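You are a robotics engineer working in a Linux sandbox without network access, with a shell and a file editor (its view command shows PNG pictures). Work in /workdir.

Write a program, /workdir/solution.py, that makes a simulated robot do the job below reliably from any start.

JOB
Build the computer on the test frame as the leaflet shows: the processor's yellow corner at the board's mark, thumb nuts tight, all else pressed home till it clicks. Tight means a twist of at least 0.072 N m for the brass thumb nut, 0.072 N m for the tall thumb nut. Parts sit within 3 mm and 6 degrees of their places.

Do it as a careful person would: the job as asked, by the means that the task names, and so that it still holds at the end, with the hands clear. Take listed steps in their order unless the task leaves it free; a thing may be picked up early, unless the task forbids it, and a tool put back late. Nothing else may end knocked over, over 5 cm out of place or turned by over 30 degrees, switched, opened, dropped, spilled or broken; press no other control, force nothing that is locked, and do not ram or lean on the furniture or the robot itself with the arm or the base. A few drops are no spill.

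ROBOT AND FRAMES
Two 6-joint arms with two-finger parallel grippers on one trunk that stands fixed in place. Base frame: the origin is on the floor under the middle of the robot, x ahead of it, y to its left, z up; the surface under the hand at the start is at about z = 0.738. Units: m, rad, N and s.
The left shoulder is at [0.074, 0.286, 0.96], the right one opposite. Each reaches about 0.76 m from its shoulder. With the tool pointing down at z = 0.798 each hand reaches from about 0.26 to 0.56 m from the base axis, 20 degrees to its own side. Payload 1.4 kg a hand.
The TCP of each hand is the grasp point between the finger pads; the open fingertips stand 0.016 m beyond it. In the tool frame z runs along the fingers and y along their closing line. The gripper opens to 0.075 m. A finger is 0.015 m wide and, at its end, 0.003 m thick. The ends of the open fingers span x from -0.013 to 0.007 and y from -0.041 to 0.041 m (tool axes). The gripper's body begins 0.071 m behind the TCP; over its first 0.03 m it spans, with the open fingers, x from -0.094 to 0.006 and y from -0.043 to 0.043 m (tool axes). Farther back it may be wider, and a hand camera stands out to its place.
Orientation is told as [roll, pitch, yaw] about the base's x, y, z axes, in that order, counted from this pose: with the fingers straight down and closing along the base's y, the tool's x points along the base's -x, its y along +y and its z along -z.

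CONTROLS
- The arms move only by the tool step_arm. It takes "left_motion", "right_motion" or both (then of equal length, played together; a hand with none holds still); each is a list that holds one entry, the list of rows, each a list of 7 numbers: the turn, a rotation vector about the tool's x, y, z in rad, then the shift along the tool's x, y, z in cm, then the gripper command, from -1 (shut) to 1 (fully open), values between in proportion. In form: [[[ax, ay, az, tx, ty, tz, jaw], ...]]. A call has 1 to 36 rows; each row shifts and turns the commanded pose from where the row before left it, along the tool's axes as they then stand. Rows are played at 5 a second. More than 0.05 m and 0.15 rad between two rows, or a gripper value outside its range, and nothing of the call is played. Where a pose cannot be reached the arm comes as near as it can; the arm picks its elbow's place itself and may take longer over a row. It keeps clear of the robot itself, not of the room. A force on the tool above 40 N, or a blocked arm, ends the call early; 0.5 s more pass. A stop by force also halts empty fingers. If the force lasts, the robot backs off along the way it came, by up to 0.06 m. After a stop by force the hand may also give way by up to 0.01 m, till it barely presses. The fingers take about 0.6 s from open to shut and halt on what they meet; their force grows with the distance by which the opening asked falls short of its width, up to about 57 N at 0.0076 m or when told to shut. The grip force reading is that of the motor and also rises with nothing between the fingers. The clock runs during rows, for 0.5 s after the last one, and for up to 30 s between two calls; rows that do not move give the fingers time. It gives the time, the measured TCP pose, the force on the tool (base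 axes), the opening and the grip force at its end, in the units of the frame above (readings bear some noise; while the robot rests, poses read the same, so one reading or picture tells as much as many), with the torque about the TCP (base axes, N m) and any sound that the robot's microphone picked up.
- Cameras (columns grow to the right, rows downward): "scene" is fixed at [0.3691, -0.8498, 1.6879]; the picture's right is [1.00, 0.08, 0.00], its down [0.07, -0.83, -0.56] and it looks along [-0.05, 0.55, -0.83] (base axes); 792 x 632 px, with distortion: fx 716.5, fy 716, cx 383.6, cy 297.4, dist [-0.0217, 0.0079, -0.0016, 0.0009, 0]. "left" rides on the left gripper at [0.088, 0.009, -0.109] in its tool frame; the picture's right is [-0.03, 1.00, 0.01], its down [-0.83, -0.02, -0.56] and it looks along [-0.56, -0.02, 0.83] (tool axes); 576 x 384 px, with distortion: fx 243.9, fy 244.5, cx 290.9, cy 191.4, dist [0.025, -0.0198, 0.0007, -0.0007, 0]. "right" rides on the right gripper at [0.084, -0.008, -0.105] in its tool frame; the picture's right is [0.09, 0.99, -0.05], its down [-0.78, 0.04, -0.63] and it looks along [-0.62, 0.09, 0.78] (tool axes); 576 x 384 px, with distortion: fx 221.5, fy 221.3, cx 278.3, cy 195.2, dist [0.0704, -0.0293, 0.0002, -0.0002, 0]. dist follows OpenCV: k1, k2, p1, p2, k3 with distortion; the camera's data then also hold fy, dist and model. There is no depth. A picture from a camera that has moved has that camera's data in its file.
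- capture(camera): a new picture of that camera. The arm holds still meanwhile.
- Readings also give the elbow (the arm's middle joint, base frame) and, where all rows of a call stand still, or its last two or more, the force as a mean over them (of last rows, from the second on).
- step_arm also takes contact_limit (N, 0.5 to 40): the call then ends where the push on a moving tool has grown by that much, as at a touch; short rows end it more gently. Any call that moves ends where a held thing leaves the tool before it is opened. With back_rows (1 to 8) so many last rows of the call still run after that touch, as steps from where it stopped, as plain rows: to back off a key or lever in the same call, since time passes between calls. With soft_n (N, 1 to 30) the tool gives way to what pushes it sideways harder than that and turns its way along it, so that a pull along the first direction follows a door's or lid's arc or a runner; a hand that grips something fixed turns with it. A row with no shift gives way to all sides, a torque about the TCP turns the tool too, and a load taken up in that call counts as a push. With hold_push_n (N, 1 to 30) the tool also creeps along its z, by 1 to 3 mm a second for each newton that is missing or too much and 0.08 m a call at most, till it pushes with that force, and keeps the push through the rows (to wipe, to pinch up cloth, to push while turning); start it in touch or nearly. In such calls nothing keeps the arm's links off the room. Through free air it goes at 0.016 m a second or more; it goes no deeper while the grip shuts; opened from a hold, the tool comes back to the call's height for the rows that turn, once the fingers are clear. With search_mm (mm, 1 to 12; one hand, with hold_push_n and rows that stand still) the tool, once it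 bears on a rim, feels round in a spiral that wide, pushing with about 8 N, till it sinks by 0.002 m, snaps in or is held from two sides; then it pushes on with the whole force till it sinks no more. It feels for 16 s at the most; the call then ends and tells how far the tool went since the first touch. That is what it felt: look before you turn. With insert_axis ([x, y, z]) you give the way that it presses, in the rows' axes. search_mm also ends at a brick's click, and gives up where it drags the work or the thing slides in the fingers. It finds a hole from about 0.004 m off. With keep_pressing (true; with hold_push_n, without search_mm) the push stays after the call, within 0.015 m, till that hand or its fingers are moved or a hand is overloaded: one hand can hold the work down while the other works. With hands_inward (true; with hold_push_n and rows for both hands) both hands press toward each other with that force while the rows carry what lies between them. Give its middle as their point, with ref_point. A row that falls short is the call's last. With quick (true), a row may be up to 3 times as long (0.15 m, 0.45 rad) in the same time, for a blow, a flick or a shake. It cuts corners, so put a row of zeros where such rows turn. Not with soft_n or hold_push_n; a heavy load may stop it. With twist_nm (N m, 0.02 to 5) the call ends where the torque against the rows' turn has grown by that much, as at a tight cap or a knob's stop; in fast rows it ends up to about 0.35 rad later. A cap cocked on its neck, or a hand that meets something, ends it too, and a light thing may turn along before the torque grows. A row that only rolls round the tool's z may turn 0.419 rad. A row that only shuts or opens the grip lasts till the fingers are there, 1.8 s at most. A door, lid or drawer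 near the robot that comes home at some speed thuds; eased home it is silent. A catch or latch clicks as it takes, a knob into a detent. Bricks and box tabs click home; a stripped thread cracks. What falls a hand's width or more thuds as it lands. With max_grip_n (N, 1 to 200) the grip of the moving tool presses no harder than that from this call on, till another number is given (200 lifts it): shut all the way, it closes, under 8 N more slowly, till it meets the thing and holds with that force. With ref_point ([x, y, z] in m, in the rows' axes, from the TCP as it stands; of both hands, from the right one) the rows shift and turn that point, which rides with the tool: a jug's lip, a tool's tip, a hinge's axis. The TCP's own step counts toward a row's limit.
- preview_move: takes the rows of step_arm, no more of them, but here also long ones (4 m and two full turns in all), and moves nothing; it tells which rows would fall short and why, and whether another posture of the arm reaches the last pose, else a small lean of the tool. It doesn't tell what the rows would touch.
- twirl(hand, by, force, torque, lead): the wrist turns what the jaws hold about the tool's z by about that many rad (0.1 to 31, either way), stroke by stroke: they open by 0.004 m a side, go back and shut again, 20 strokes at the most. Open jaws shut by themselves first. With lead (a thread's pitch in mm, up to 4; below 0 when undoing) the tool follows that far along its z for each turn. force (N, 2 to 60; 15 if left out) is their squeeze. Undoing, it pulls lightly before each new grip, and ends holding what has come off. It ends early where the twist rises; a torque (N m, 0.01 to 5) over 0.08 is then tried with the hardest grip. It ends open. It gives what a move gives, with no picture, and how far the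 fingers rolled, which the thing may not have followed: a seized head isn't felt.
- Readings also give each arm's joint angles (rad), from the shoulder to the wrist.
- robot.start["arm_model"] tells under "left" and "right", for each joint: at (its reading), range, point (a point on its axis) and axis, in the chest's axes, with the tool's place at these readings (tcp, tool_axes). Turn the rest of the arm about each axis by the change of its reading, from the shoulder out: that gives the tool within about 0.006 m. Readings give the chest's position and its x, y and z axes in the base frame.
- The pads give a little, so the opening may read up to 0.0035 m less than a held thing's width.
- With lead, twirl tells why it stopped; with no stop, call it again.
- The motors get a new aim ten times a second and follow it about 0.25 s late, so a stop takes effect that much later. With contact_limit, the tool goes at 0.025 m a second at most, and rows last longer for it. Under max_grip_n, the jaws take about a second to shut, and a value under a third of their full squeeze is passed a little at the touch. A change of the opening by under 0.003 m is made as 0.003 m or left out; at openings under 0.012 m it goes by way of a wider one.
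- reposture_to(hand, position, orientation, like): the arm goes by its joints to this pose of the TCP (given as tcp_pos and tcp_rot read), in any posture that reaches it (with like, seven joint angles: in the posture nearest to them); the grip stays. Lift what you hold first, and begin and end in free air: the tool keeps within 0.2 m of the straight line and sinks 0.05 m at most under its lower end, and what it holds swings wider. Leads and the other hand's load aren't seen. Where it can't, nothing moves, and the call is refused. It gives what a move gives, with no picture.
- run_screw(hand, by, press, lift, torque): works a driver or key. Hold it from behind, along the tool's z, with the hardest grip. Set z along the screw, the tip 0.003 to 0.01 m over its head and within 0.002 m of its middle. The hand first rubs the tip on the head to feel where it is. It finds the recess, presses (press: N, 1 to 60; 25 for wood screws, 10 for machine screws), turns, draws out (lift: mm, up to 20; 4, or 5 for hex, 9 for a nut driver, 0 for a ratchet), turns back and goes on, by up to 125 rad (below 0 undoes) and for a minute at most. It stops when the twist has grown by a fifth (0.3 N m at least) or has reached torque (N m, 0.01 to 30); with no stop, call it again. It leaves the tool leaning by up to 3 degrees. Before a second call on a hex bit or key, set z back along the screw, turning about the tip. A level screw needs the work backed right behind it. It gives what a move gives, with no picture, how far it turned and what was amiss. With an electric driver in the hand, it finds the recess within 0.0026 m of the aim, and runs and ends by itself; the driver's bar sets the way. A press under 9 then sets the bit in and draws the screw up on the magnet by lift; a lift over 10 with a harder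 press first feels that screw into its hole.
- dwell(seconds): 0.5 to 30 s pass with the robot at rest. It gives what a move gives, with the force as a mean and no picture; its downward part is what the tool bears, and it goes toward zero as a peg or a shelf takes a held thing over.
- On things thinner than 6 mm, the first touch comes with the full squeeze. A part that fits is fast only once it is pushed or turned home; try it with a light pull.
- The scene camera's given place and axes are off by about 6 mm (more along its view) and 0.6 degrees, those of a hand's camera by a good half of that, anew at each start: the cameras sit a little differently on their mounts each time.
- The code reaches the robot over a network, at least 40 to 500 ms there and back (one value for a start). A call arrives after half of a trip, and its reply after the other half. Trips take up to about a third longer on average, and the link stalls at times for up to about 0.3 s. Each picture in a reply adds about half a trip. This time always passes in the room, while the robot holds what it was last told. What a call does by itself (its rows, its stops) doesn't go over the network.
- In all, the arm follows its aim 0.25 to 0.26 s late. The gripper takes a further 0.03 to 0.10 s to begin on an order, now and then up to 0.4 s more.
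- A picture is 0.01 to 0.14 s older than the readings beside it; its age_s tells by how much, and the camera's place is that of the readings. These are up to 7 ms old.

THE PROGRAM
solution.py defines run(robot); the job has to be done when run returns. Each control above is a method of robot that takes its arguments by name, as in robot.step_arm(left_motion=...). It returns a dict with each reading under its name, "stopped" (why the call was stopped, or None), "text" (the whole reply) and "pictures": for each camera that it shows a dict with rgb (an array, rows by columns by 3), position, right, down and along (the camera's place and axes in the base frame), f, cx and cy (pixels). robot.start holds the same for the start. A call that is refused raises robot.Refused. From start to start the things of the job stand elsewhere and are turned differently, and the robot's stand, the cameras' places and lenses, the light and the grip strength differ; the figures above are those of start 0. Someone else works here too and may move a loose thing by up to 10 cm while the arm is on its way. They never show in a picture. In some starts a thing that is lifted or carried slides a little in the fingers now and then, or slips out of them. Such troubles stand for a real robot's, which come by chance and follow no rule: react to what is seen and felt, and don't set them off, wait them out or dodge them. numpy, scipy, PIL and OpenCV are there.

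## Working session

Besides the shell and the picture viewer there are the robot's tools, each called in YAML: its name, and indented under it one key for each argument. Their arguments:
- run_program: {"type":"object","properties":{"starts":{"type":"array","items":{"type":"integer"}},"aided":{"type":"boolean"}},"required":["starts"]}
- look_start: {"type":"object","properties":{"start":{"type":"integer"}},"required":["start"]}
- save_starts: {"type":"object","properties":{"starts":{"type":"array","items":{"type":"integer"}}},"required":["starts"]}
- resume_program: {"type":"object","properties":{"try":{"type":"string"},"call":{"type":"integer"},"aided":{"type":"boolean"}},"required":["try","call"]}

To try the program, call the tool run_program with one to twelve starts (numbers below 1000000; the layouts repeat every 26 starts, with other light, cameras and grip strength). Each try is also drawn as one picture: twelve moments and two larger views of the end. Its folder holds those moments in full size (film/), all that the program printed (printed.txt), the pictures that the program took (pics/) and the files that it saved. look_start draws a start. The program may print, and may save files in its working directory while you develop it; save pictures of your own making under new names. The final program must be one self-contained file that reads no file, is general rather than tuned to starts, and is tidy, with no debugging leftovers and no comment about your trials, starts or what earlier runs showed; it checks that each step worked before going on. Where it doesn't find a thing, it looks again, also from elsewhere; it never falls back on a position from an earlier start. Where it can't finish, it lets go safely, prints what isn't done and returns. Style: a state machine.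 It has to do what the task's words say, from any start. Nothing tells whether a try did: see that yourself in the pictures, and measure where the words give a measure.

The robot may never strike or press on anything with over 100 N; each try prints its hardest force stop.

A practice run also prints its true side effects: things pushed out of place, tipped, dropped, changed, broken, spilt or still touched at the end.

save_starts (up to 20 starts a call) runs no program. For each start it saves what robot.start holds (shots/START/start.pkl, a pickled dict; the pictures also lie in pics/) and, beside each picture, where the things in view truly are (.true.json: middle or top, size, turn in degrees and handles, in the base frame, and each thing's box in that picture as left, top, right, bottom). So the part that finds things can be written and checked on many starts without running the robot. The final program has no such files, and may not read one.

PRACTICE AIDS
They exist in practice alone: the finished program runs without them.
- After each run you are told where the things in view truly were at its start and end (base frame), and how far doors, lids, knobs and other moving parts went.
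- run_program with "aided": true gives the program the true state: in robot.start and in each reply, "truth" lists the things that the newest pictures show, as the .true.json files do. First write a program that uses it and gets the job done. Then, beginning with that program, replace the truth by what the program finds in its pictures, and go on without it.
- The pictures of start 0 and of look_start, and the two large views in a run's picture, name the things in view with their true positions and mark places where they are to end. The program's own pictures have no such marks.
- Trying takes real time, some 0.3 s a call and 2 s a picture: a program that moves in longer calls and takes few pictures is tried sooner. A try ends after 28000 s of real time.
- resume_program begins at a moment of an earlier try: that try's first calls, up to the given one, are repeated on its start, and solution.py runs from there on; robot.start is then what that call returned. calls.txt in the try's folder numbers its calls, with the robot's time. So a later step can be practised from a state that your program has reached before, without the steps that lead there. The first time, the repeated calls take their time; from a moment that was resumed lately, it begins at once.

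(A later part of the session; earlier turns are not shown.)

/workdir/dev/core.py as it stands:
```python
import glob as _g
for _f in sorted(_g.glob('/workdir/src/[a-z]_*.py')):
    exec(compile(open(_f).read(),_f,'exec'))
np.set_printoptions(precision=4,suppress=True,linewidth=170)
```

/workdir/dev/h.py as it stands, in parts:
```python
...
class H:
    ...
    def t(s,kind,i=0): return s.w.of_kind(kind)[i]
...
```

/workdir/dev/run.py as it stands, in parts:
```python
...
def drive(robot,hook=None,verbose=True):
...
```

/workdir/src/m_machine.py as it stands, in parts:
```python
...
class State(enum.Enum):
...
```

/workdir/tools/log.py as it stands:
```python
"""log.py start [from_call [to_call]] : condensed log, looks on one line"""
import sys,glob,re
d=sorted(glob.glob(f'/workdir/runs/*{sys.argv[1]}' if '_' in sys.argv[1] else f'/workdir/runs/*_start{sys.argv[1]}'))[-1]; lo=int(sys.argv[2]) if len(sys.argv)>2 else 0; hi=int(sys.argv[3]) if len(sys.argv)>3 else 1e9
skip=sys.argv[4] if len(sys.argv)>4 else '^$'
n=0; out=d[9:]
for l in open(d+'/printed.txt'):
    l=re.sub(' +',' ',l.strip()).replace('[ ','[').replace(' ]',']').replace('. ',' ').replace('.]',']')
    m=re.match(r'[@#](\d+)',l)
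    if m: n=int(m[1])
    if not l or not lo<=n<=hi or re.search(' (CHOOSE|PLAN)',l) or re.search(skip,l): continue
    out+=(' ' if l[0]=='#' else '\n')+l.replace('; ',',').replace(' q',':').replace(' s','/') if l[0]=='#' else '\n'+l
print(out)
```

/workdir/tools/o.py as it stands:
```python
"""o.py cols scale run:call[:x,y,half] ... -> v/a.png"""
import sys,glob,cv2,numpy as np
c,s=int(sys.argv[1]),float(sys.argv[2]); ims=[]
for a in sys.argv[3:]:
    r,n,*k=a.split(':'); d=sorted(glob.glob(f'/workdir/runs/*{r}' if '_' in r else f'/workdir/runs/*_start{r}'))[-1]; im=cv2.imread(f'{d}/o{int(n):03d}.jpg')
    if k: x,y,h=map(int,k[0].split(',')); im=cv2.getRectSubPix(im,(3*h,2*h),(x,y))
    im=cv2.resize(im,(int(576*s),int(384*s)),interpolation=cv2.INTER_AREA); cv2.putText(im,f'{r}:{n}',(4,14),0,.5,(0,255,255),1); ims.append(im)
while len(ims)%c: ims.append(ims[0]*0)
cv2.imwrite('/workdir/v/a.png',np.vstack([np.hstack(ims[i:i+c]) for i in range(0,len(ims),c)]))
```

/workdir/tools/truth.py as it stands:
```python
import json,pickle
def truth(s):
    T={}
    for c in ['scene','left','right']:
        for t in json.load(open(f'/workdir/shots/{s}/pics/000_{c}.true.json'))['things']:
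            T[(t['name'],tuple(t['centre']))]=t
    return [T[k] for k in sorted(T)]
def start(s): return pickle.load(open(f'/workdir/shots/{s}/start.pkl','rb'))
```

```bash
cd /workdir && cat > solution.py <<'E'
import sys; sys.path[:0]=['/workdir/dev']
from run import *
def hook(b,state):
    if state is State.CHOOSE:
        for s in b.seats[1:5]+b.seats[8:10]: s.done=True
def run(robot): drive(robot,hook)
E
timeout 500 python dev/mock.py 6 | grep -v '^$' | tail -15; cat dev/h.py | head -70
```

```text
@219 t344 real4 TAKE memory module 0.1 R10[0,0,23]=
@224 t353 real4 INSERT memory module 
@240 t374 real4 CHOOSE  
@240 t374 real4 PLAN boot stick 
@240 t374 real4 TAKE boot stick 0.6 L30[0,0,33]=
@245 t383 real4 INSERT boot stick 
@262 t413 real4 CHOOSE  
@262 t413 real4 PLAN network card 
@262 t413 real7 TAKE network card 5.6 R110[4,26,22]=L10[0,-5,36]=
@267 t423 real7 HAND_OVER network card 
@276 t447 real7 PLAN network card 
@276 t447 real7 INSERT network card 
@293 t478 real7 CHOOSE  
@293 t478 real7 FINISH network card 
END @293 t478 real7 
"""harness for physics experiments on the final layers"""
import os; os.environ['OMP_NUM_THREADS']='1';os.environ['OPENBLAS_NUM_THREADS']='1'
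import sys; sys.path[:0]=['/workdir/dev','/workdir/tools']
import core, pickle, traceback, time
from core import *
from mfit import overlay
cv2.setNumThreads(1)
def seed(w,TT):
    f=[t for t in TT if t['name']=='test frame'][0]; w.scale.value[0]=f['size'][0]/.21; w.table.T=shift((0,0,f['foot_top_z'][0]))
    P=w.belief.P; P[w.scale.rows,w.scale.rows]=.004**2; P[w.table.rows,w.table.rows]*=.01
    for t in TT:
        th=next((x for x in w.things if x.kind.name in t['name'] and not x.parent),None)
        if th is None: continue
        R=turn(2,t['yaw']*DEG)@(ON_X_FACES[0] if t['tilt']>45 else np.eye(4))
        if th.kind is CARD: R=turn(2,t['yaw']*DEG)@ON_X_FACES[0]
        T=shift(np.array(t['centre'])-R[:3,:3]@th.shape.middle)@R; T[2,3]+=t['foot_top_z'][0]-apply(T,th.shape.corners)[:,2].min()
        th.attach(w.table,w.table.placed()@(inverse(w.table.T)@T)); k=4 if th.kind is CARD else .05 if th.shape.radius>.1 else .5
        th.pose.loosen(th.play(shift(th.middle),(k,k,1),(.7,.7,.3)))
class H:
    def __init__(s,robot):
        s.robot=robot; s.w=World(robot,KIT); s.L,s.R=s.w.arms; seed(s.w,robot.start['truth']); s.n=0
    def t(s,kind,i=0): return s.w.of_kind(kind)[i]
    def see(s,arm,things=None,tag='',show=(),quiet=False):
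        if arm is None: return
        v=s.w.look(arm); out=[]
        for t in (s.w.known() if things is None else things):
            r=s.w.track(v,t)
            if r is not None: f,sur,miss=s.w.last; out.append(f'{t.kind.name[:6]} {"ok" if r else "NO"} q{f.quality:.2f} s{sur:.0f}'+(f' {(miss*1e3).round(1)}' if things else ''))
        s.n+=1
        if not quiet: print(f'  see#{s.n}',tag,arm.hand,'; '.join(out))
        im=cv2.resize(v.rgb[:,:,::-1].clip(0,255),None,fx=2,fy=2,interpolation=cv2.INTER_CUBIC); im=(255*(im.clip(0,255)/255)**.75).astype(np.uint8); cv2.imwrite(f'r{s.n:03d}.jpg',im)
        for t in (s.w.known() if things is None else things):
            T=s.w.seen_from(v,t.placed()).T; o=Outline(v,t.shape,T,s.w.bodies(v,[t]),2,900)
            if len(o.points):
                for u,k in zip(o.pixels,o.pull(T,.8)[1]): cv2.circle(im,tuple(((u*2+.5)*16).astype(int)),8,(255,255,0) if k>.4 else (255,0,255),-1,cv2.LINE_AA,4)
        cv2.imwrite(f'o{s.n:03d}.jpg',im); return v
    def calib(s,arm,points,n=2,d=.24):
        used=[]
        for p in points:
            for k in range(n):
                pref=lambda D:2*np.maximum(D[:,2]+.75,0)*4+sum(np.exp(-norm(D-u)**2/.3)*2 for u in used[-4:])
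                T,c=next(vantage(s.w,arm,p,d,pref)); go(s.w,arm,T); used.append(unit(p-(T@arm.mount.T)[:3,3]))
                v=s.see(arm,quiet=True); s.w.see_fingers(v)
    def truth(s,name):
        for t in s.robot.capture(camera='scene')['truth']:
            if name in t['name']: print('TRUTH',{k:v for k,v in t.items() if k not in('box','size')})
    def say(s,a,tag,T=None):
        r=a.reply; X=a.T
        extra=[l for l in a.heard.replace('chest axes','\nchest').split('\n') if l and not l.startswith(('left_','right_','clock','chest','left joints','right joints'))]; a.heard=''
        print(tag,'t%.0f'%r['clock'],(X[:3,3]*1e3).round(1) if T is None else 'err %s %s'%(((X[:3,3]-T[:3,3])*1e3).round(1),(to_twist(inverse(T)@X)[:3]*1e3).round(0)),'F',r[a.hand+'_force'],'op %.1f'%(a.opening*1e3),extra or '')
def wrap(fn):
    def run(robot):
        e=H(robot)
        try: fn(e)
        except Exception: traceback.print_exc(file=sys.stdout)
        print('\n'*2000)
    return run
def best_leg(e,th,goals,arms=(0,1)):
    G=Grips(e.w,th,th.kind.grasps); A=G.at(th.T@th.kind.turns); B=G.at(goals)
    C=A.min(0)+B.min(0); C[[a for a in (0,1) if a not in arms]]=np.inf; a,g=np.unravel_index(C.argmin(),C.shape)
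    print('leg',th.kind.name,a,'lean %.0f'%(G.grasps[g].lean/DEG),'w',G.grasps[g].width,'cost',A.min(0)[a,g].round(2),B.min(0)[a,g].round(2)); assert np.isfinite(C.min())
    return Leg(e.w.arms[a],G.grasps[g],th.kind.turns[A[:,a,g].argmin()],goals[B[:,a,g].argmin()],True,C.min())
def xpick(e,th,leg,lift=.03):
    w,a=e.w,leg.arm; th.relabel(leg.turned); hand=lambda:th.T@leg.grasp.tool(w.size)
    a.jaws=gape(w,leg.grasp); go(w,a,backed_off(hand(),.045)); v=e.see(a,[th],'hover'); w.see_fingers(v)
    a.line(backed_off(hand(),.025)); e.see(a,[th],'near')
    a.line(hand(),.008); e.say(a,'down',hand()); a.settle(hand(),1e-3,3); e.say(a,'settled',hand()); e.see(a,[th],'at')
    a.grip(0,th.kind.squeeze); e.say(a,'gripped',hand())
    th.attach(a,covariance=th.play(a.T@shift((0,0,.01)),(2,8,3),(1,2,1)))
    # between the jaws
```

View /workdir/start0/pics/000_scene.png

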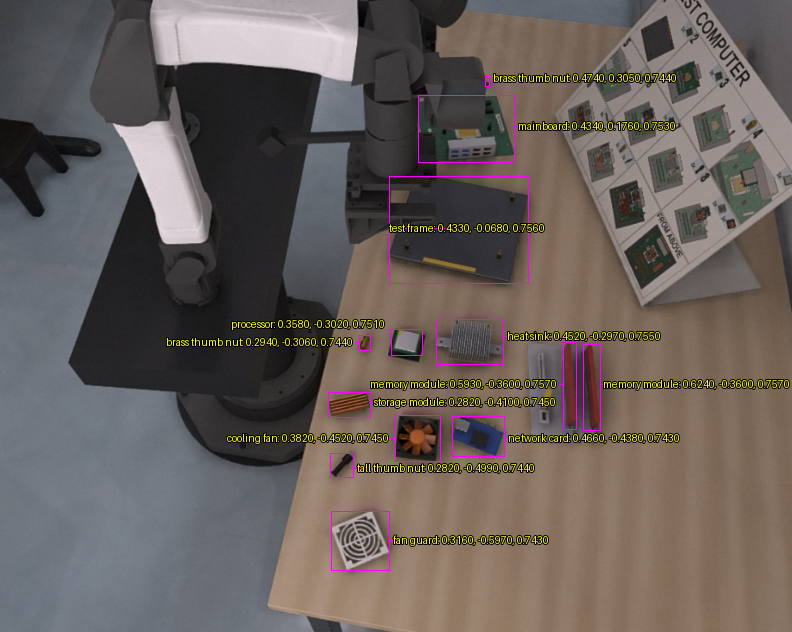

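run_program:
  starts: [6,11,16]
  aided: true

```text
start 6: the program ran to its end; ended at 360 s after 225 calls; force stops 0; side effects: none; picture: runs/031_start6/film.png
truly, at the start (base frame, m): test frame middle [0.456, 0.007, 0.766], turned 38.0 degrees; mainboard middle [0.498, 0.291, 0.764], turned -114.0 degrees; processor middle [0.409, -0.463, 0.761], turned -84.0 degrees; heat sink middle [0.68, -0.316, 0.766], turned -75.0 degrees; brass thumb nut middle [0.338, 0.143, 0.755], turned -166.0 degrees; brass thumb nut middle [0.375, 0.195, 0.755], turned -108.0 degrees; brass thumb nut middle [0.367, 0.291, 0.755], turned 96.0 degrees; brass thumb nut middle [0.215, -0.322, 0.755], turned 112.0 degrees; storage module middle [0.282, -0.407, 0.756], turned 78.0 degrees; tall thumb nut middle [0.252, -0.331, 0.755], turned 63.0 degrees; tall thumb nut middle [0.532, 0.425, 0.755], turned -149.0 degrees; cooling fan middle [0.37, -0.136, 0.756], turned -22.0 degrees; fan guard middle [0.281, -0.183, 0.754], turned -59.0 degrees; memory module middle [0.531, -0.258, 0.768], turned -108.0 degrees; memory module middle [0.561, -0.268, 0.768], turned 72.0 degrees; network card middle [0.418, -0.3, 0.753], turned 33.0 degrees
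truly, at the end (base frame, m): test frame middle [0.459, 0.004, 0.766], turned 38.0 degrees; mainboard middle [0.459, 0.004, 0.788], turned 38.0 degrees; processor middle [0.448, 0.01, 0.78], turned 38.0 degrees; heat sink middle [0.68, -0.316, 0.766], turned -75.0 degrees; brass thumb nut middle [0.338, 0.143, 0.755], turned -166.0 degrees; brass thumb nut middle [0.375, 0.195, 0.755], turned -108.0 degrees; brass thumb nut middle [0.367, 0.291, 0.755], turned 96.0 degrees; brass thumb nut middle [0.215, -0.322, 0.755], turned 112.0 degrees; storage module middle [0.5, 0.055, 0.782], turned -142.0 degrees; tall thumb nut middle [0.252, -0.331, 0.755], turned 63.0 degrees; tall thumb nut middle [0.532, 0.425, 0.755], turned -149.0 degrees; cooling fan middle [0.37, -0.136, 0.756], turned -22.0 degrees; fan guard middle [0.281, -0.183, 0.754], turned -59.0 degrees; memory module middle [0.531, -0.258, 0.768], turned -108.0 degrees; memory module middle [0.561, -0.268, 0.768], turned 72.0 degrees; network card middle [0.418, -0.3, 0.753], turned 33.0 degrees

start 11: the program ran to its end; ended at 242 s after 137 calls; force stops 0; side effects: none; picture: runs/031_start11/film.png
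truly, at the start (base frame, m): test frame middle [0.457, -0.063, 0.75], turned 164.0 degrees; mainboard middle [0.605, 0.188, 0.748], turned 175.0 degrees; processor middle [0.289, -0.25, 0.745], turned -82.0 degrees; heat sink middle [0.497, -0.576, 0.75], turned -90.0 degrees; brass thumb nut middle [0.336, 0.039, 0.739], turned -65.0 degrees; brass thumb nut middle [0.294, -0.407, 0.739], turned -142.0 degrees; brass thumb nut middle [0.451, 0.093, 0.739], turned -125.0 degrees; brass thumb nut middle [0.256, -0.319, 0.739], turned -102.0 degrees; storage module middle [0.424, -0.456, 0.74], turned 35.0 degrees; tall thumb nut middle [0.46, 0.268, 0.738], turned 145.0 degrees; tall thumb nut middle [0.363, 0.13, 0.738], turned -146.0 degrees; cooling fan middle [0.373, -0.363, 0.74], turned -53.0 degrees; fan guard middle [0.3, -0.509, 0.737], turned 171.0 degrees; memory module middle [0.518, -0.351, 0.752], turned 102.0 degrees; memory module middle [0.55, -0.344, 0.752], turned 102.0 degrees; network card middle [0.399, -0.219, 0.737], turned -142.0 degrees
truly, at the end (base frame, m): test frame middle [0.457, -0.063, 0.75], turned 164.0 degrees; mainboard middle [0.458, -0.064, 0.773], turned 164.0 degrees; processor middle [0.288, -0.25, 0.745], turned -83.0 degrees; heat sink middle [0.497, -0.576, 0.75], turned -90.0 degrees; brass thumb nut middle [0.336, 0.039, 0.739], turned -65.0 degrees; brass thumb nut middle [0.294, -0.407, 0.739], turned -142.0 degrees; brass thumb nut middle [0.451, 0.093, 0.739], turned -125.0 degrees; brass thumb nut middle [0.256, -0.319, 0.739], turned -102.0 degrees; storage module middle [0.424, -0.456, 0.74], turned 35.0 degrees; tall thumb nut middle [0.46, 0.268, 0.738], turned 145.0 degrees; tall thumb nut middle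 [0.363, 0.13, 0.738], turned -146.0 degrees; cooling fan middle [0.373, -0.363, 0.74], turned -53.0 degrees; fan guard middle [0.3, -0.509, 0.737], turned 171.0 degrees; memory module middle [0.518, -0.351, 0.752], turned 102.0 degrees; memory module middle [0.55, -0.344, 0.752], turned 102.0 degrees; network card middle [0.399, -0.219, 0.737], turned -142.0 degrees

start 16: the program ran to its end; ended at 835 s after 593 calls; force stops 0; side effects: tc memory1 is still touched; picture: runs/031_start16/film.png
truly, at the start (base frame, m): test frame middle [0.505, 0.079, 0.755], turned -109.0 degrees; mainboard middle [0.599, 0.394, 0.753], turned 113.0 degrees; processor middle [0.506, -0.54, 0.752], turned 94.0 degrees; heat sink middle [0.449, -0.127, 0.755], turned -17.0 degrees; brass thumb nut middle [0.346, 0.13, 0.744], turned -39.0 degrees; brass thumb nut middle [0.315, 0.177, 0.744], turned -137.0 degrees; brass thumb nut middle [0.46, 0.387, 0.744], turned 88.0 degrees; brass thumb nut middle [0.315, -0.179, 0.744], turned -25.0 degrees; storage module middle [0.352, -0.315, 0.745], turned -158.0 degrees; tall thumb nut middle [0.417, -0.202, 0.744], turned 18.0 degrees; tall thumb nut middle [0.39, 0.385, 0.744], turned 148.0 degrees; cooling fan middle [0.604, -0.356, 0.745], turned 79.0 degrees; fan guard middle [0.483, -0.373, 0.743], turned -40.0 degrees; memory module middle [0.59, -0.206, 0.757], turned 113.0 degrees; memory module middle [0.619, -0.194, 0.757], turned 113.0 degrees; network card middle [0.321, -0.1, 0.743], turned 91.0 degrees
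truly, at the end (base frame, m): test frame middle [0.526, 0.076, 0.755], turned -109.0 degrees; mainboard middle [0.526, 0.075, 0.777], turned -109.0 degrees; processor middle [0.538, 0.076, 0.769], turned -109.0 degrees; heat sink middle [0.539, 0.075, 0.787], turned 71.0 degrees; brass thumb nut middle [0.346, 0.13, 0.744], turned -39.0 degrees; brass thumb nut middle [0.315, 0.177, 0.744], turned -137.0 degrees; brass thumb nut middle [0.46, 0.387, 0.744], turned 88.0 degrees; brass thumb nut middle [0.315, -0.179, 0.744], turned -25.0 degrees; storage module middle [0.52, 0.011, 0.771], turned -109.0 degrees; tall thumb nut middle [0.417, -0.202, 0.744], turned 18.0 degrees; tall thumb nut middle [0.39, 0.385, 0.744], turned 148.0 degrees; cooling fan middle [0.485, 0.093, 0.779], turned -18.0 degrees; fan guard middle [0.543, 0.091, 0.8], turned -27.0 degrees; memory module middle [0.442, -0.014, 0.759], turned -103.0 degrees; memory module middle [0.445, 0.096, 0.796], turned -109.0 degrees; network card middle [0.321, -0.1, 0.743], turned 91.0 degrees
```

```bash
cd /workdir && python tools/log.py 6; python tools/log.py 11
```

```text
runs/031_start6
@2 t0 real1 SURVEY
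scale 0.940 missing []
@51 t127 real114 TAKE mainboard 0.1 L0[0,74,21]= #53 l test -,mainb:74/13 #55 l mainb:73/3 #57 l mainb:73/12 #62 l mainb:72/2 #64 l mainb:72/6
@64 t154 real129 INSERT mainboard #66 l mainb:64/16,test:78/1 #74 l test:81/2,mainb:62/3 #82 l test:81/3,mainb:62/7 #90 l test:80/39,mainb:62/17 #101 l test:76/21,mainb:62/20
peck 0.0 0.0 [-56.3 0.1 -16.2 0.4 -11.7 15.8] #109 l test:76/3,mainb:62/2 #117 l test:77/2,mainb:62/5 #123 l test:78/1,mainb:62/7 #135 l test:76/3,mainb:62/9
peck 0.0 0.0 [2.9 1.9 -1.8 -0.8 0.1 1] #138 l mainb:65/1,test:75/2,mainb:65/0
left at [5.9 -2.9 -0.4 -0.8 -0.2 0.7]
@138 t236 real216 TAKE processor 0.5 R10[0,0,1]= #140 r/tora:49/4,netwo -,slott -,proce:77/2 #142 r proce:73/4 #145 r proce:72/6 #150 r proce:75/2 #152 r proce:77/1
@152 t256 real228 INSERT processor #155 r proce:75/1,mainb:74/10 #158 r mainb:75/6,proce:74/16 #167 r mainb:73/5,proce:75/6
peck 0.0 0.0 [2.1 7.8 -0.8 -0 -0.2 1]
press 8 [0.2 -0.2 0.6]
press 12 [0.3 -0.2 0.8]
press 16 [0.6 -0.4 1.3]
press 20 [1 -0.4 1.7]
press 24 [0.8 -0.4 1.9]
press 28 [0.4 -0.2 1.8]
press 32 [-1.3 -0.1 -2.9] #181 r mainb:75/2,proce:79/10
left at [7.3 -45.5 -10.9 0.7 -0.2 0.7]
@181 t300 real266 TAKE storage module 1.8 R20[0,0,10]= #183 r netwo:75/2,stora:63/3 #188 r/tora:57/6 #190 r/tora:57/4 #192 r/tora:53/4 #194 r/tora:60/3
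@194 t318 real277 INSERT storage module #196 r/tora:69/14,mainb:68/6 #199 r mainb:68/3,stora:68/7 #208 r mainb:66/7,stora:59/22
peck 0.0 0.0 [-1.2 32.9 -1.5 -0.5 0.3 1.3]
press 8 [-0.1 0.3 0.1]
press 12 [0.2 0.4 0.3]
press 16 [-0.7 1 -1]
!! 214 ['heard: snap']
press 20 [-0.3 1.2 -1.9]
press 24 [-0.7 1.4 -2.2]
press 28 [-3.1 1.5 -8.5]
press 32 [-2.6 2 -8.6] #224 r mainb:68/2,stora:75/14
left at [-5.3 57.3 -2.7 0.1 0.1 -0.6]
@224 t356 real320 TAKE heat sink 2.2 R40[0,0,22]=
take: no clear way for the right hand
@224 t356 real320 RECOVER heat sink
@225 t359 real321 FIND heat sink
find: no clear way for the right hand
@225 t359 real321 RECOVER heat sink
@225 t359 real321 FIND heat sink
find: no clear way for the right hand
@225 t359 real321 RECOVER heat sink
@225 t359 real321 FIND heat sink
find: no clear way for the right hand
@225 t359 real321 RECOVER heat sink
@225 t359 real321 FIND heat sink
find: no clear way for the right hand
@225 t359 real321 RECOVER heat sink
@225 t359 real321 FIND heat sink
find: no clear way for the right hand
@225 t359 real321 RECOVER heat sink
@225 t359 real321 FIND heat sink
find: no clear way for the right hand
@225 t359 real321 RECOVER heat sink
@225 t359 real321 FIND heat sink
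find: no clear way for the right hand
@225 t359 real321 RECOVER heat sink
@225 t359 real321 FIND heat sink
find: no clear way for the right hand
@225 t359 real322 RECOVER heat sink
@225 t359 real322 FIND heat sink
find: no clear way for the right hand
@225 t359 real322 RECOVER heat sink
@225 t359 real322 FIND heat sink
find: no clear way for the right hand
@225 t359 real322 RECOVER heat sink
END @225 t359 real322
runs/031_start11
@2 t0 real1 SURVEY
scale 0.972 missing []
@50 t110 real108 TAKE mainboard 0.6 L30[0,74,21]= #52 l test:77/10,mainb:66/2 #55 l mainb:69/8 #57 l mainb:69/4 #60 l mainb:67/7 #62 l mainb:68/0
@62 t134 real121 INSERT mainboard #65 l mainb:66/4,test:77/1 #72 l test:75/1,mainb:67/3 #83 l test:74/15,mainb:65/5
peck 0.0 0.0 [5.2 -2.4 -2 0 -0.6 0.8] #86 l mainb:66/2,test:75/3,mainb:66/0
left at [3.4 1.3 -3.9 0.5 -0.4 0.7]
@86 t160 real141 TAKE processor 0.3 R0[0,0,1]= #89 r netwo:77/3,cooli:71/1,mainb:68/3,proce:77/1 #92 r proce:76/2 #94 r proce:73/2 #96 r proce:72/2
!! 97 ['stopped in row 3 (right hand): the held thing left the tool; the commanded pose is now the measured one']
take: the right arm was stopped: stopped in row 3 (right hand): the held thing left the tool; the commanded pose is now the measured one
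@97 t180 real152 RECOVER processor
@99 t183 real154 INSERT processor #101 r proce:59/2351,mainb:68/5 #109 r mainb:65/63,proce:50/228
insert: the processor has slid too far in the fingers
@109 t195 real166 RECOVER processor
!! 110 ["right hand out of reach, approached as far as the arm can: row 1 (row 1: the arm can't take that pose from this posture; short by 0.0 m and 0.07 rad)"]
recover: the right arm was stopped: out of reach
@110 t198 real167 RECOVER processor
@112 t200 real171 FIND processor
found [285 -255 750] up [0 0 1] w0.43 c127
@120 t217 real182 TAKE processor 0.3 R0[0,0,1]= #122 r netwo:76/2,cooli:71/0,mainb:72/1,proce:78/5 #126 r proce:76/8 #129 r proce:72/1
take: the jaws stopped at 32.4 mm on the processor
@131 t233 real191 RECOVER processor
@133 t236 real192 FIND processor
found [287 -255 739] up [-0 -0 1] w0.78 c327
@137 t242 real197 FINISH processor
END @137 t242 real197
```

```bash
cd /workdir && python tools/log.py 16 0 1000 '^press (12|16|20|24|28)'
```

```text
runs/031_start16
@2 t0 real1 SURVEY
scale 0.924 missing ['boot stick']
@50 t120 real110 TAKE mainboard 9.9 L30[0,74,21]_L30[0,-36,6]= #52 l mainb:72/3 #56 l mainb:71/7 #58 l mainb:71/12 #63 l mainb:72/1 #65 l mainb:70/1
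@65 t149 real125 SET_DOWN mainboard #67 l test:72/0,mainb:71/2 #76 l mainb:71/4
@76 t164 real137 TAKE mainboard 6.2 L30[0,-36,6]= #78 l test -,mainb:71/15 #82 l mainb:69/12 #84 l mainb:69/10 #88 l mainb:69/2 #90 l mainb:70/222
@90 t179 real147 INSERT mainboard #92 l mainb:69/47,test:57/12 #100 l test:48/1,mainb:69/82 #102 l test:63/3,mainb:69/0 #110 l test:75/15,mainb:68/124
peck 0.0 0.0 [-4.4 1.2 4.1 0.5 -0.4 1.1] #113 l mainb:73/1,test:80/6,mainb:73/0
left at [-3.3 -1.5 3.5 -0.4 -0.2 0.5]
@113 t205 real170 TAKE processor 1.0 R30[0,0,1]= #115 r fan g -,proce:70/1 #118 r proce:61/2 #123 r proce:61/7 #125 r proce:60/4 #127 r proce:58/2
@127 t225 real180 INSERT processor #130 r proce:59/2,mainb:68/5 #137 r mainb:67/9,proce:63/11 #146 r mainb:66/4,proce:66/22
peck 0.0 0.0 [0.5 47.3 3.1 0.3 0 2]
press 8 [-0.3 3.7 3]
press 32 [-1.4 0 -2.2] #162 r mainb:68/40,proce:74/2
left at [1.5 3.5 -3.5 -0.3 0.2 0.1]
@162 t271 real221 TAKE storage module 0.4 R20[0,0,10]= #164 r fan g:65/11,stora:70/11 #166 r/tora:70/9 #169 r/tora:69/1 #172 r/tora:64/4 #174 r/tora:68/0
@174 t287 real232 INSERT storage module #176 r/tora:67/5,mainb:69/23 #184 r mainb:71/8,stora:61/5 #188 r mainb:70/10,stora:62/3 #190 r mainb:70/9,stora:60/6 #200 r mainb:71/5,stora:58/3
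peck 0.0 0.0 [1.9 2.2 0.8 -0.3 0.3 1]
press 8 [-0.4 -0.2 0.1]
!! 207 ['heard: snap']
press 32 [-0.1 -3.4 -9.9] #218 r mainb:69/23,stora:69/6
left at [3.4 9.5 -2.6 -0.8 1.6 -1.1]
@218 t333 real285 TAKE heat sink 0.7 R30[0,0,22]= #220 r/lott:60/13,netwo -,mainb:61/2,heat:63/75 #222 r heat:58/42 #224 r heat:55/6 #226 r heat:58/3 #228 r heat:56/29
@228 t346 real296 INSERT heat sink #230 r heat:50/70,mainb:67/4 #238 r mainb:67/10,heat:50/64 #249 r mainb:66/11,heat:50/6
peck 0.0 0.0 [4.9 3.8 -0.1 -1.2 0.2 0.3]
press 8 [0 0.2 -1.6]
press 32 [1 4.1 -13.1] #274 r mainb:68/16,heat:53/45
left at [-51.9 103.7 -25.8 -0.4 -1.8 -5]
@274 t398 real367 TAKE cooling fan 4.8 R15[0,0,8]_L0[0,0,8]= #276 r/lott:55/11,memor:55/3,fan g -,cooli:68/21 #279 r cooli:60/15 #283 r cooli:55/39 #288 r cooli:54/21 #290 r cooli:54/9
@290 t423 real383 SET_DOWN cooling fan #292 r netwo:68/2,mainb:64/2,cooli:52/3 #299 r cooli:66/1
@299 t437 real394 TAKE cooling fan 0.6 L0[0,0,8]= #302 l netwo:75/5,mainb:70/4,cooli NO:10/739
take: the cooling fan is not where it was
@302 t449 real400 RECOVER cooling fan
@302 t449 real400 FIND cooling fan
found [336 53 747] up [0 0 1] w0.48 cinf
@306 t456 real404 TAKE cooling fan 0.6 L0[0,0,8]= #308 l mainb:63/2,netwo:76/6,cooli:69/7 #311 l cooli:68/7 #314 l cooli:64/4 #319 l cooli:62/16 #321 l cooli:60/1
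@321 t473 real414 INSERT cooling fan #323 l cooli:55/59,mainb:70/58,heat:70/35 #331 l mainb:70/12,heat:64/17,cooli:59/8 #339 l mainb:68/11,heat:64/9,cooli:56/6 #347 l mainb:70/8,heat:60/6,cooli:56/4 #356 l mainb:70/4,heat:65/44,cooli:55/13
peck 0.0 0.0 [-15 -3.3 -14.9 -1.3 -5.5 11.2]
press 8 [0.3 -6 10.1]
press 32 [1.9 -5 -0.1] #373 l mainb:65/19,heat NO:39/53,cooli NO:29/350
left at [-32.3 -8.4 -5.1 -0 -8 1.5]
@373 t529 real497 TAKE fan guard 1.1 R35[0,0,8]= #375 r/lott:68/27,memor:71/56,fan g:81/2 #377 r fan g:79/6 #380 r fan g:77/9 #382 r fan g:76/1 #384 r fan g:60/9
@384 t546 real522 INSERT fan guard #387 r fan g:54/14,mainb:53/13,cooli:45/313 #390 r mainb:51/15,cooli:46/93,fan g:57/3 #398 r mainb:52/11,cooli NO:39/72,fan g:59/2 #401 r mainb:52/16,cooli:47/106,fan g:59/1 #410 r mainb:54/3,cooli:57/140,fan g:66/1
peck 0.0 0.0 [7.5 -48.6 259.4 -11.1 -0.6 1.2]
press 8 [-7.6 7.1 -4.6]
press 32 [-7.4 12.2 -16.6] #429 r mainb:47/6,cooli:55/210,fan g:43/30
left at [-106 -10.3 44.4 -8.3 3 -9.5]
@429 t605 real586 TAKE memory module 4.1 R40[25,0,23]= #431 r/lott:61/29,memor:61/6,memor:61/10 #434 r memor:56/6 #439 r memor:63/8 #442 r memor:55/2 #444 r memor:66/77
@444 t627 real600 INSERT memory module #446 r memor:71/5,mainb:57/16 #454 r mainb:58/32,memor:70/4 #462 r mainb:57/28,memor:69/4 #470 r mainb:54/36,memor:69/4 #479 r mainb:56/10,memor:66/5
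peck 0.0 0.0 [47 37.7 -13.6 -9.3 11.8 20.1]
press 8 [-7.7 10.2 18]
!! 484 ['stops so far: 1', 'stopped in row 1 (right hand): the arm was blocked (hand on something outside); the commanded pose is now the measured one']
insert: the right arm was stopped: stopped in row 1 (right hand): the arm was blocked (hand on something outside); the commanded pose is now the measured one
@484 t676 real668 RECOVER memory module
!! 485 ['stops so far: 1']
!! 486 ['stops so far: 1']
@486 t680 real674 INSERT memory module
!! 487 ['stops so far: 1'] #488 r memor:57/225,mainb:40/356
!! 489 ['stops so far: 1']
!! 490 ['stops so far: 1']
!! 491 ['stops so far: 1']
!! 492 ['stops so far: 1']
!! 493 ['stops so far: 1']
!! 494 ['stops so far: 1']
!! 495 ['stops so far: 1'] #496 r mainb:46/393,memor:54/91
!! 497 ['stops so far: 1']
!! 498 ['stops so far: 1']
!! 499 ['stops so far: 1']
!! 500 ['stops so far: 1']
!! 501 ['stops so far: 1']
!! 502 ['stops so far: 1']
!! 503 ['stops so far: 1'] #504 r mainb:45/165,memor:57/4
!! 505 ['stops so far: 1']
!! 506 ['stops so far: 1']
!! 507 ['stops so far: 1']
!! 508 ['stops so far: 1']
!! 509 ['stops so far: 1']
!! 510 ['stops so far: 1']
!! 511 ['stops so far: 1'] #512 r mainb:40/165,memor:64/24
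!! 513 ['stops so far: 1']
!! 514 ['stops so far: 1']
!! 515 ['stops so far: 1']
!! 516 ['stops so far: 1']
!! 517 ['stops so far: 1']
!! 518 ['stops so far: 1']
!! 519 ['stops so far: 1']
!! 520 ['stops so far: 1'] #521 r mainb NO:38/118,memor:62/4
peck 0.0 0.0 [-43.4 -71.8 -6.3 21.5 -11.5 4.6]
!! 522 ['stops so far: 1']
press 8 [20.6 -11.5 5]
!! 523 ['stops so far: 1']
!! 524 ['stops so far: 1']
!! 525 ['stops so far: 1']
!! 526 ['stops so far: 1']
!! 527 ['stops so far: 1']
!! 528 ['stops so far: 1']
!! 529 ['stops so far: 1']
!! 530 ['stops so far: 1']
!! 531 ['stops so far: 1']
!! 532 ['stops so far: 1']
!! 533 ['stops so far: 1']
!! 534 ['stops so far: 1']
!! 535 ['stops so far: 1']
!! 536 ['stops so far: 1']
!! 537 ['stops so far: 1']
!! 538 ['stops so far: 1']
!! 539 ['stops so far: 1']
!! 540 ['stops so far: 1'] #541 r mainb NO:33/309,memor NO:31/100
left at [-26.9 -96.9 -6.4 24.3 -12.2 -8.7]
@541 t747 real812 TAKE memory module 7.3 R45[-45,0,25]=~7
!! 542 ['stops so far: 1'] #543 r/lott NO:33/31,memor:65/3
!! 544 ['stops so far: 1']
!! 545 ['stops so far: 1']
!! 546 ['stops so far: 1']
!! 547 ['stops so far: 1'] #548 r memor:67/22
!! 549 ['stops so far: 1']
!! 550 ['stops so far: 1']
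!! 551 ['stops so far: 1']
!! 552 ['stops so far: 1'] #553 r memor:62/23
!! 554 ['stops so far: 1']
!! 555 ['stops so far: 1']
!! 556 ['stops so far: 1']
!! 557 ['stops so far: 1'] #558 r memor:66/6
!! 559 ['stops so far: 1'] #560 r memor:66/4
@560 t776 real833 INSERT memory module
!! 561 ['stops so far: 1']
!! 562 ['stops so far: 1'] #563 r memor:68/26,mainb NO:28/46
insert: the mainboard does not show where it was
@563 t786 real842 RECOVER memory module
!! 564 ['stops so far: 1']
@564 t789 real844 INSERT memory module
!! 565 ['stops so far: 1'] #566 r memor:70/2,mainb NO:32/215
insert: the mainboard does not show where it was
@566 t791 real846 RECOVER memory module
!! 567 ['stops so far: 1']
@567 t794 real848 INSERT memory module
!! 568 ['stops so far: 1'] #569 r memor:69/1,mainb NO:29/11
insert: the mainboard does not show where it was
@569 t796 real851 RECOVER memory module
!! 570 ['stops so far: 1']
@570 t799 real852 INSERT memory module
!! 571 ['stops so far: 1'] #572 r memor:69/1,mainb NO:31/28
insert: the mainboard does not show where it was
@572 t801 real855 RECOVER memory module
!! 573 ['stops so far: 1']
@573 t804 real857 INSERT memory module
!! 574 ['stops so far: 1'] #575 r memor:69/8,mainb NO:31/17
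insert: the mainboard does not show where it was
@575 t805 real860 RECOVER memory module
!! 576 ['stops so far: 1']
@576 t808 real861 INSERT memory module
!! 577 ['stops so far: 1'] #578 r memor:69/2,mainb NO:30/11
insert: the mainboard does not show where it was
@578 t810 real864 RECOVER memory module
!! 579 ['stops so far: 1']
@579 t813 real866 INSERT memory module
!! 580 ['stops so far: 1'] #581 r memor:69/2,mainb NO:33/66
insert: the mainboard does not show where it was
@581 t815 real868 RECOVER memory module
!! 582 ['stops so far: 1']
@582 t818 real870 INSERT memory module
!! 583 ['stops so far: 1'] #584 r memor:69/2,mainb NO:34/35
insert: the mainboard does not show where it was
@584 t820 real872 RECOVER memory module
!! 585 ['stops so far: 1']
@585 t823 real874 INSERT memory module
!! 586 ['stops so far: 1'] #587 r memor:69/2,mainb NO:31/6
insert: the mainboard does not show where it was
@587 t825 real876 RECOVER memory module
!! 588 ['stops so far: 1']
@588 t828 real878 INSERT memory module
!! 589 ['stops so far: 1'] #590 r memor:70/2,mainb NO:32/183
insert: the mainboard does not show where it was
@590 t830 real880 RECOVER memory module
!! 591 ['stops so far: 1']
@591 t833 real882 INSERT memory module
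!! 592 ['stops so far: 1'] #593 r memor:69/2,mainb NO:34/19
insert: the mainboard does not show where it was
@593 t835 real885 RECOVER memory module
END @593 t835 real885
```

```bash
cd /workdir && python tools/o.py 2 1.2 11:94:580,420,170 11:96:580,420,170 11:101:580,420,170 11:129:580,420,170; grep -E '^(9[0-9]|13[0-3]) ' runs/031_start11/moves.txt; grep -E '^(14[6-9]|15[0-3]) ' runs/031_start6/moves.txt;  grep -E '^(12[2-8]) ' runs/031_start16/moves.txt
```

```text
90 r q 393 234 895 -1136 28 1331 | lag 4 9 5 -7 -11 -10 | bias 2 -2 0 -2 -2 -6 | op 48.2 F -0.1 -0.4 2.4
91 r q 386 236 895 -1133 23 1329 | lag -5 8 5 2 -5 2 | bias 2 -1 0 -2 -3 -6 | op 48.2 F 0.1 1.3 1.8
93 r q 379 312 915 -1229 35 1334 | lag -2 10 3 -7 3 2 | bias 1 -1 0 -2 -1 -6 | op 48.2 F 0.8 1.4 3.3
95 r q 379 317 914 -1232 34 1333 | lag -1 5 3 -4 4 3 | bias 1 0 -1 -1 -2 -5 | op 38.3 F -1.6 0.7 1.8
97 r q 378 259 898 -1157 40 1336 | lag -1 -66 -25 80 -1 -1 | bias 1 0 -1 -1 -2 -5 | op 8.6 F -0.4 0.0 1.6
98 r q 377 95 826 -917 38 1335 | lag -4 -9 -13 7 1 3 | bias 1 0 -1 -1 -2 -5 | op 0.0 F -0.2 -0.4 -3.3
99 r q 377 95 826 -920 38 1335 | lag -4 -9 -13 10 1 3 | bias 1 0 -1 -1 -2 -5 | op 0.0 F 0.5 0.6 0.3
130 r q 384 299 927 -1241 38 1330 | lag 3 -12 -3 5 5 0 | bias -1 0 -2 -2 -5 0 | op 32.4 F 1.1 0.5 0.5
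131 r q 384 299 927 -1240 38 1331 | lag 3 -12 -3 3 5 0 | bias -1 0 -2 -2 -5 0 | op 32.4 F 1.7 -0.8 -0.3
132 r q 385 299 927 -1239 39 1329 | lag 1 -12 -3 3 5 1 | bias -1 0 -2 -2 -5 0 | op 42.4 F 0.5 -0.3 -0.4
133 r q 379 117 860 -990 39 1332 | lag -1 -12 -7 4 4 5 | bias -1 0 -2 -2 -5 0 | op 42.4 F 1.5 2.3 -2.5
146 r q -466 630 252 -1007 -177 -983 | lag -6 -17 -9 4 5 5 | bias -2 -4 1 -1 1 -1 | op 47.0 F 1.2 0.2 -2.9
147 r q -467 632 245 -1007 -185 -983 | lag -5 -13 -4 -10 -5 5 | bias -2 -4 0 -2 0 -1 | op 47.0 F -1.7 0.9 -1.4
148 r q -466 631 250 -1014 -180 -983 | lag -6 -16 8 -5 9 5 | bias -2 -4 1 -2 1 -1 | op 47.0 F 4.6 -2.2 -1.1
149 r q -471 631 252 -1014 -173 -983 | lag -1 -16 6 -5 2 5 | bias -2 -4 1 0 1 -1 | op 37.0 F 4.1 -0.8 0.0
151 r q -469 570 217 -911 -173 -983 | lag -2 -20 -7 3 2 4 | bias -2 -4 1 0 1 -1 | op 37.0 F 0.2 0.2 -2.4
153 l q 1000 -35 222 -216 -4 47 | lag 2 -11 8 7 4 6 | bias -2 -7 -8 -8 7 -3 | op 29.5 F 2.6 2.8 1.9
122 r q -415 888 -154 -1072 -480 -1030 | lag -4 -18 8 -9 2 4 | bias -2 -3 5 -4 0 -1 | op 46.3 F 8.1 -2.6 -2.5
124 r q -415 889 -154 -1079 -480 -1030 | lag -4 -19 7 -2 2 4 | bias -2 -3 5 -4 0 -1 | op 36.4 F 1.6 -0.1 0.7
126 r q -414 842 -179 -992 -480 -1030 | lag -4 -25 -5 3 1 2 | bias -2 -3 5 -4 0 -1 | op 36.4 F 0.7 0.3 -2.4
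128 l q 1009 -40 259 -166 40 3 | lag 12 -8 11 3 -10 -16 | bias -1 -13 2 -8 10 3 | op 16.1 F 2.9 1.8 1.6
```

View /workdir/v/a.png

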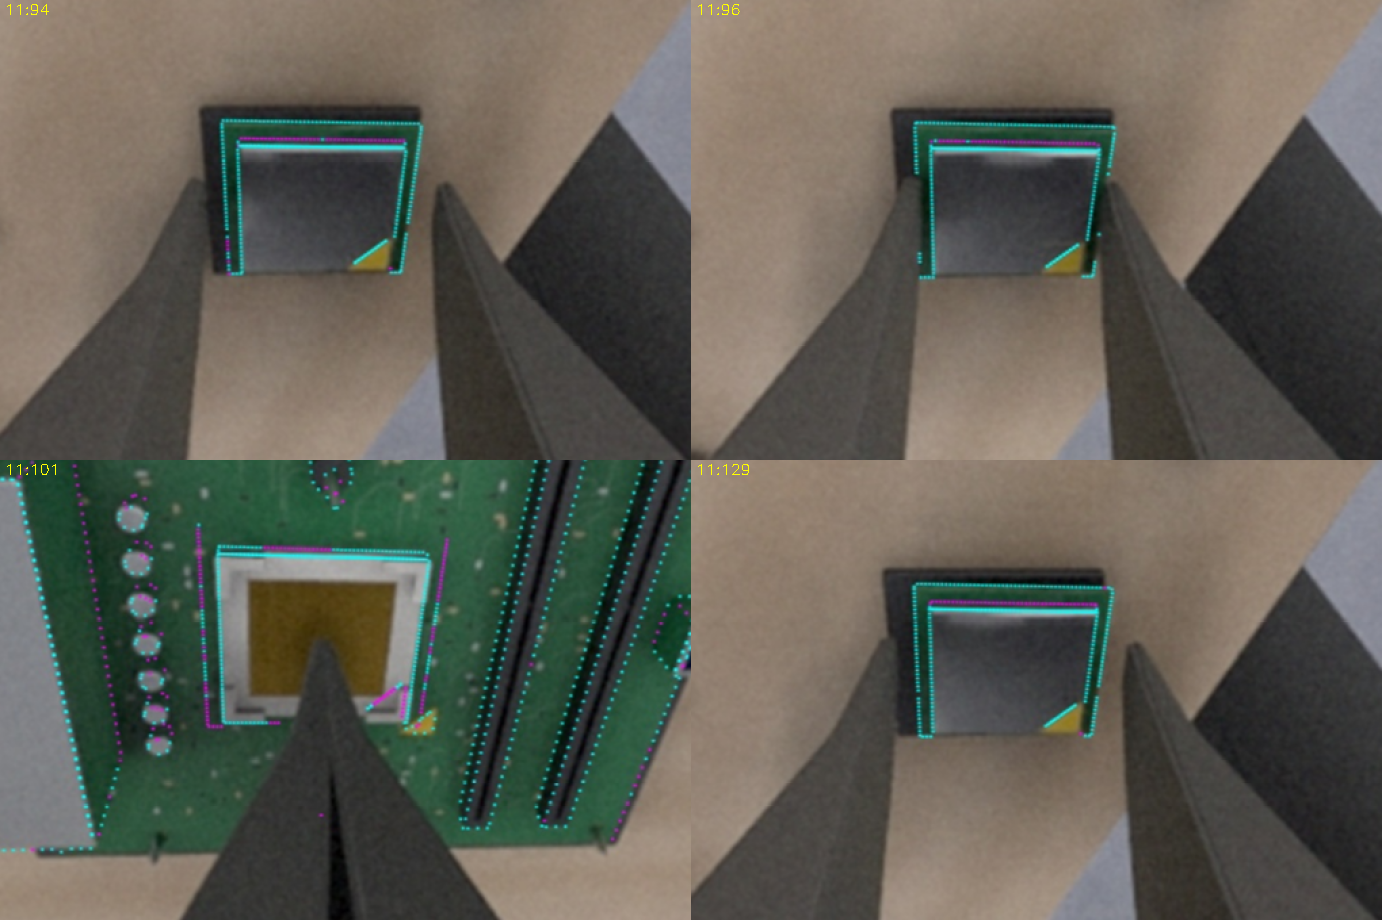

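```bash
cd /workdir && cat tools/truth.py dev/sv.py; ls runs/031_start11/pics | head -8; cat runs/031_start11/calls.txt | sed -n 90,97p | cut -c1-200; python - <<'E'
import sys; sys.path[:0]=['/workdir/dev','/workdir/tools']
from truth import truth
for n in (6,11,16): print(n,[t['size'][0]/.21 for t in truth(n) if t['name']=='test frame'])
E
```

```text
import json,pickle
def truth(s):
    T={}
    for c in ['scene','left','right']:
        for t in json.load(open(f'/workdir/shots/{s}/pics/000_{c}.true.json'))['things']:
            T[(t['name'],tuple(t['centre']))]=t
    return [T[k] for k in sorted(T)]
def start(s): return pickle.load(open(f'/workdir/shots/{s}/start.pkl','rb'))
"""offline replay of a recorded survey"""
import sys; sys.path[:0]=['/workdir/dev','/workdir/tools']
from h import *
import glob
class Still:
    def __init__(s,start): s.start=dict(start,text='',stopped=None); s.pic=start['pictures']
    def capture(s,camera): return dict(pictures=s.pic)
def load(n,kit):
    log,TT,st=pickle.load(open(sorted(glob.glob(f'/workdir/runs/*_start{n}/survey.pkl'))[-1],'rb'))
    rb=Still(st); w=World(rb,kit); views=[]
    for a in w.arms: w.see_fingers(w.look(a))
    for hand,q,side,op,oq,pic in log:
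        a=w.arms[hand=='right']; a.q,a.side,a.opening=q,side,op; w.other(a).q=oq; rb.pic={hand:pic}; views.append(w.look(a))
    return w,views,TT
000_left.json
000_left.png
000_right.json
000_right.png
000_scene.json
000_scene.png
001_left.json
001_left.png
90 173.4 s step_arm
91 174.2 s step_arm
92 174.2 s capture
93 175.6 s step_arm
94 175.7 s capture
95 177.3 s step_arm
96 177.4 s capture
97 179.9 s step_arm
6 [0.9380952380952382]
11 [0.9761904761904762]
16 [0.9285714285714286]
```

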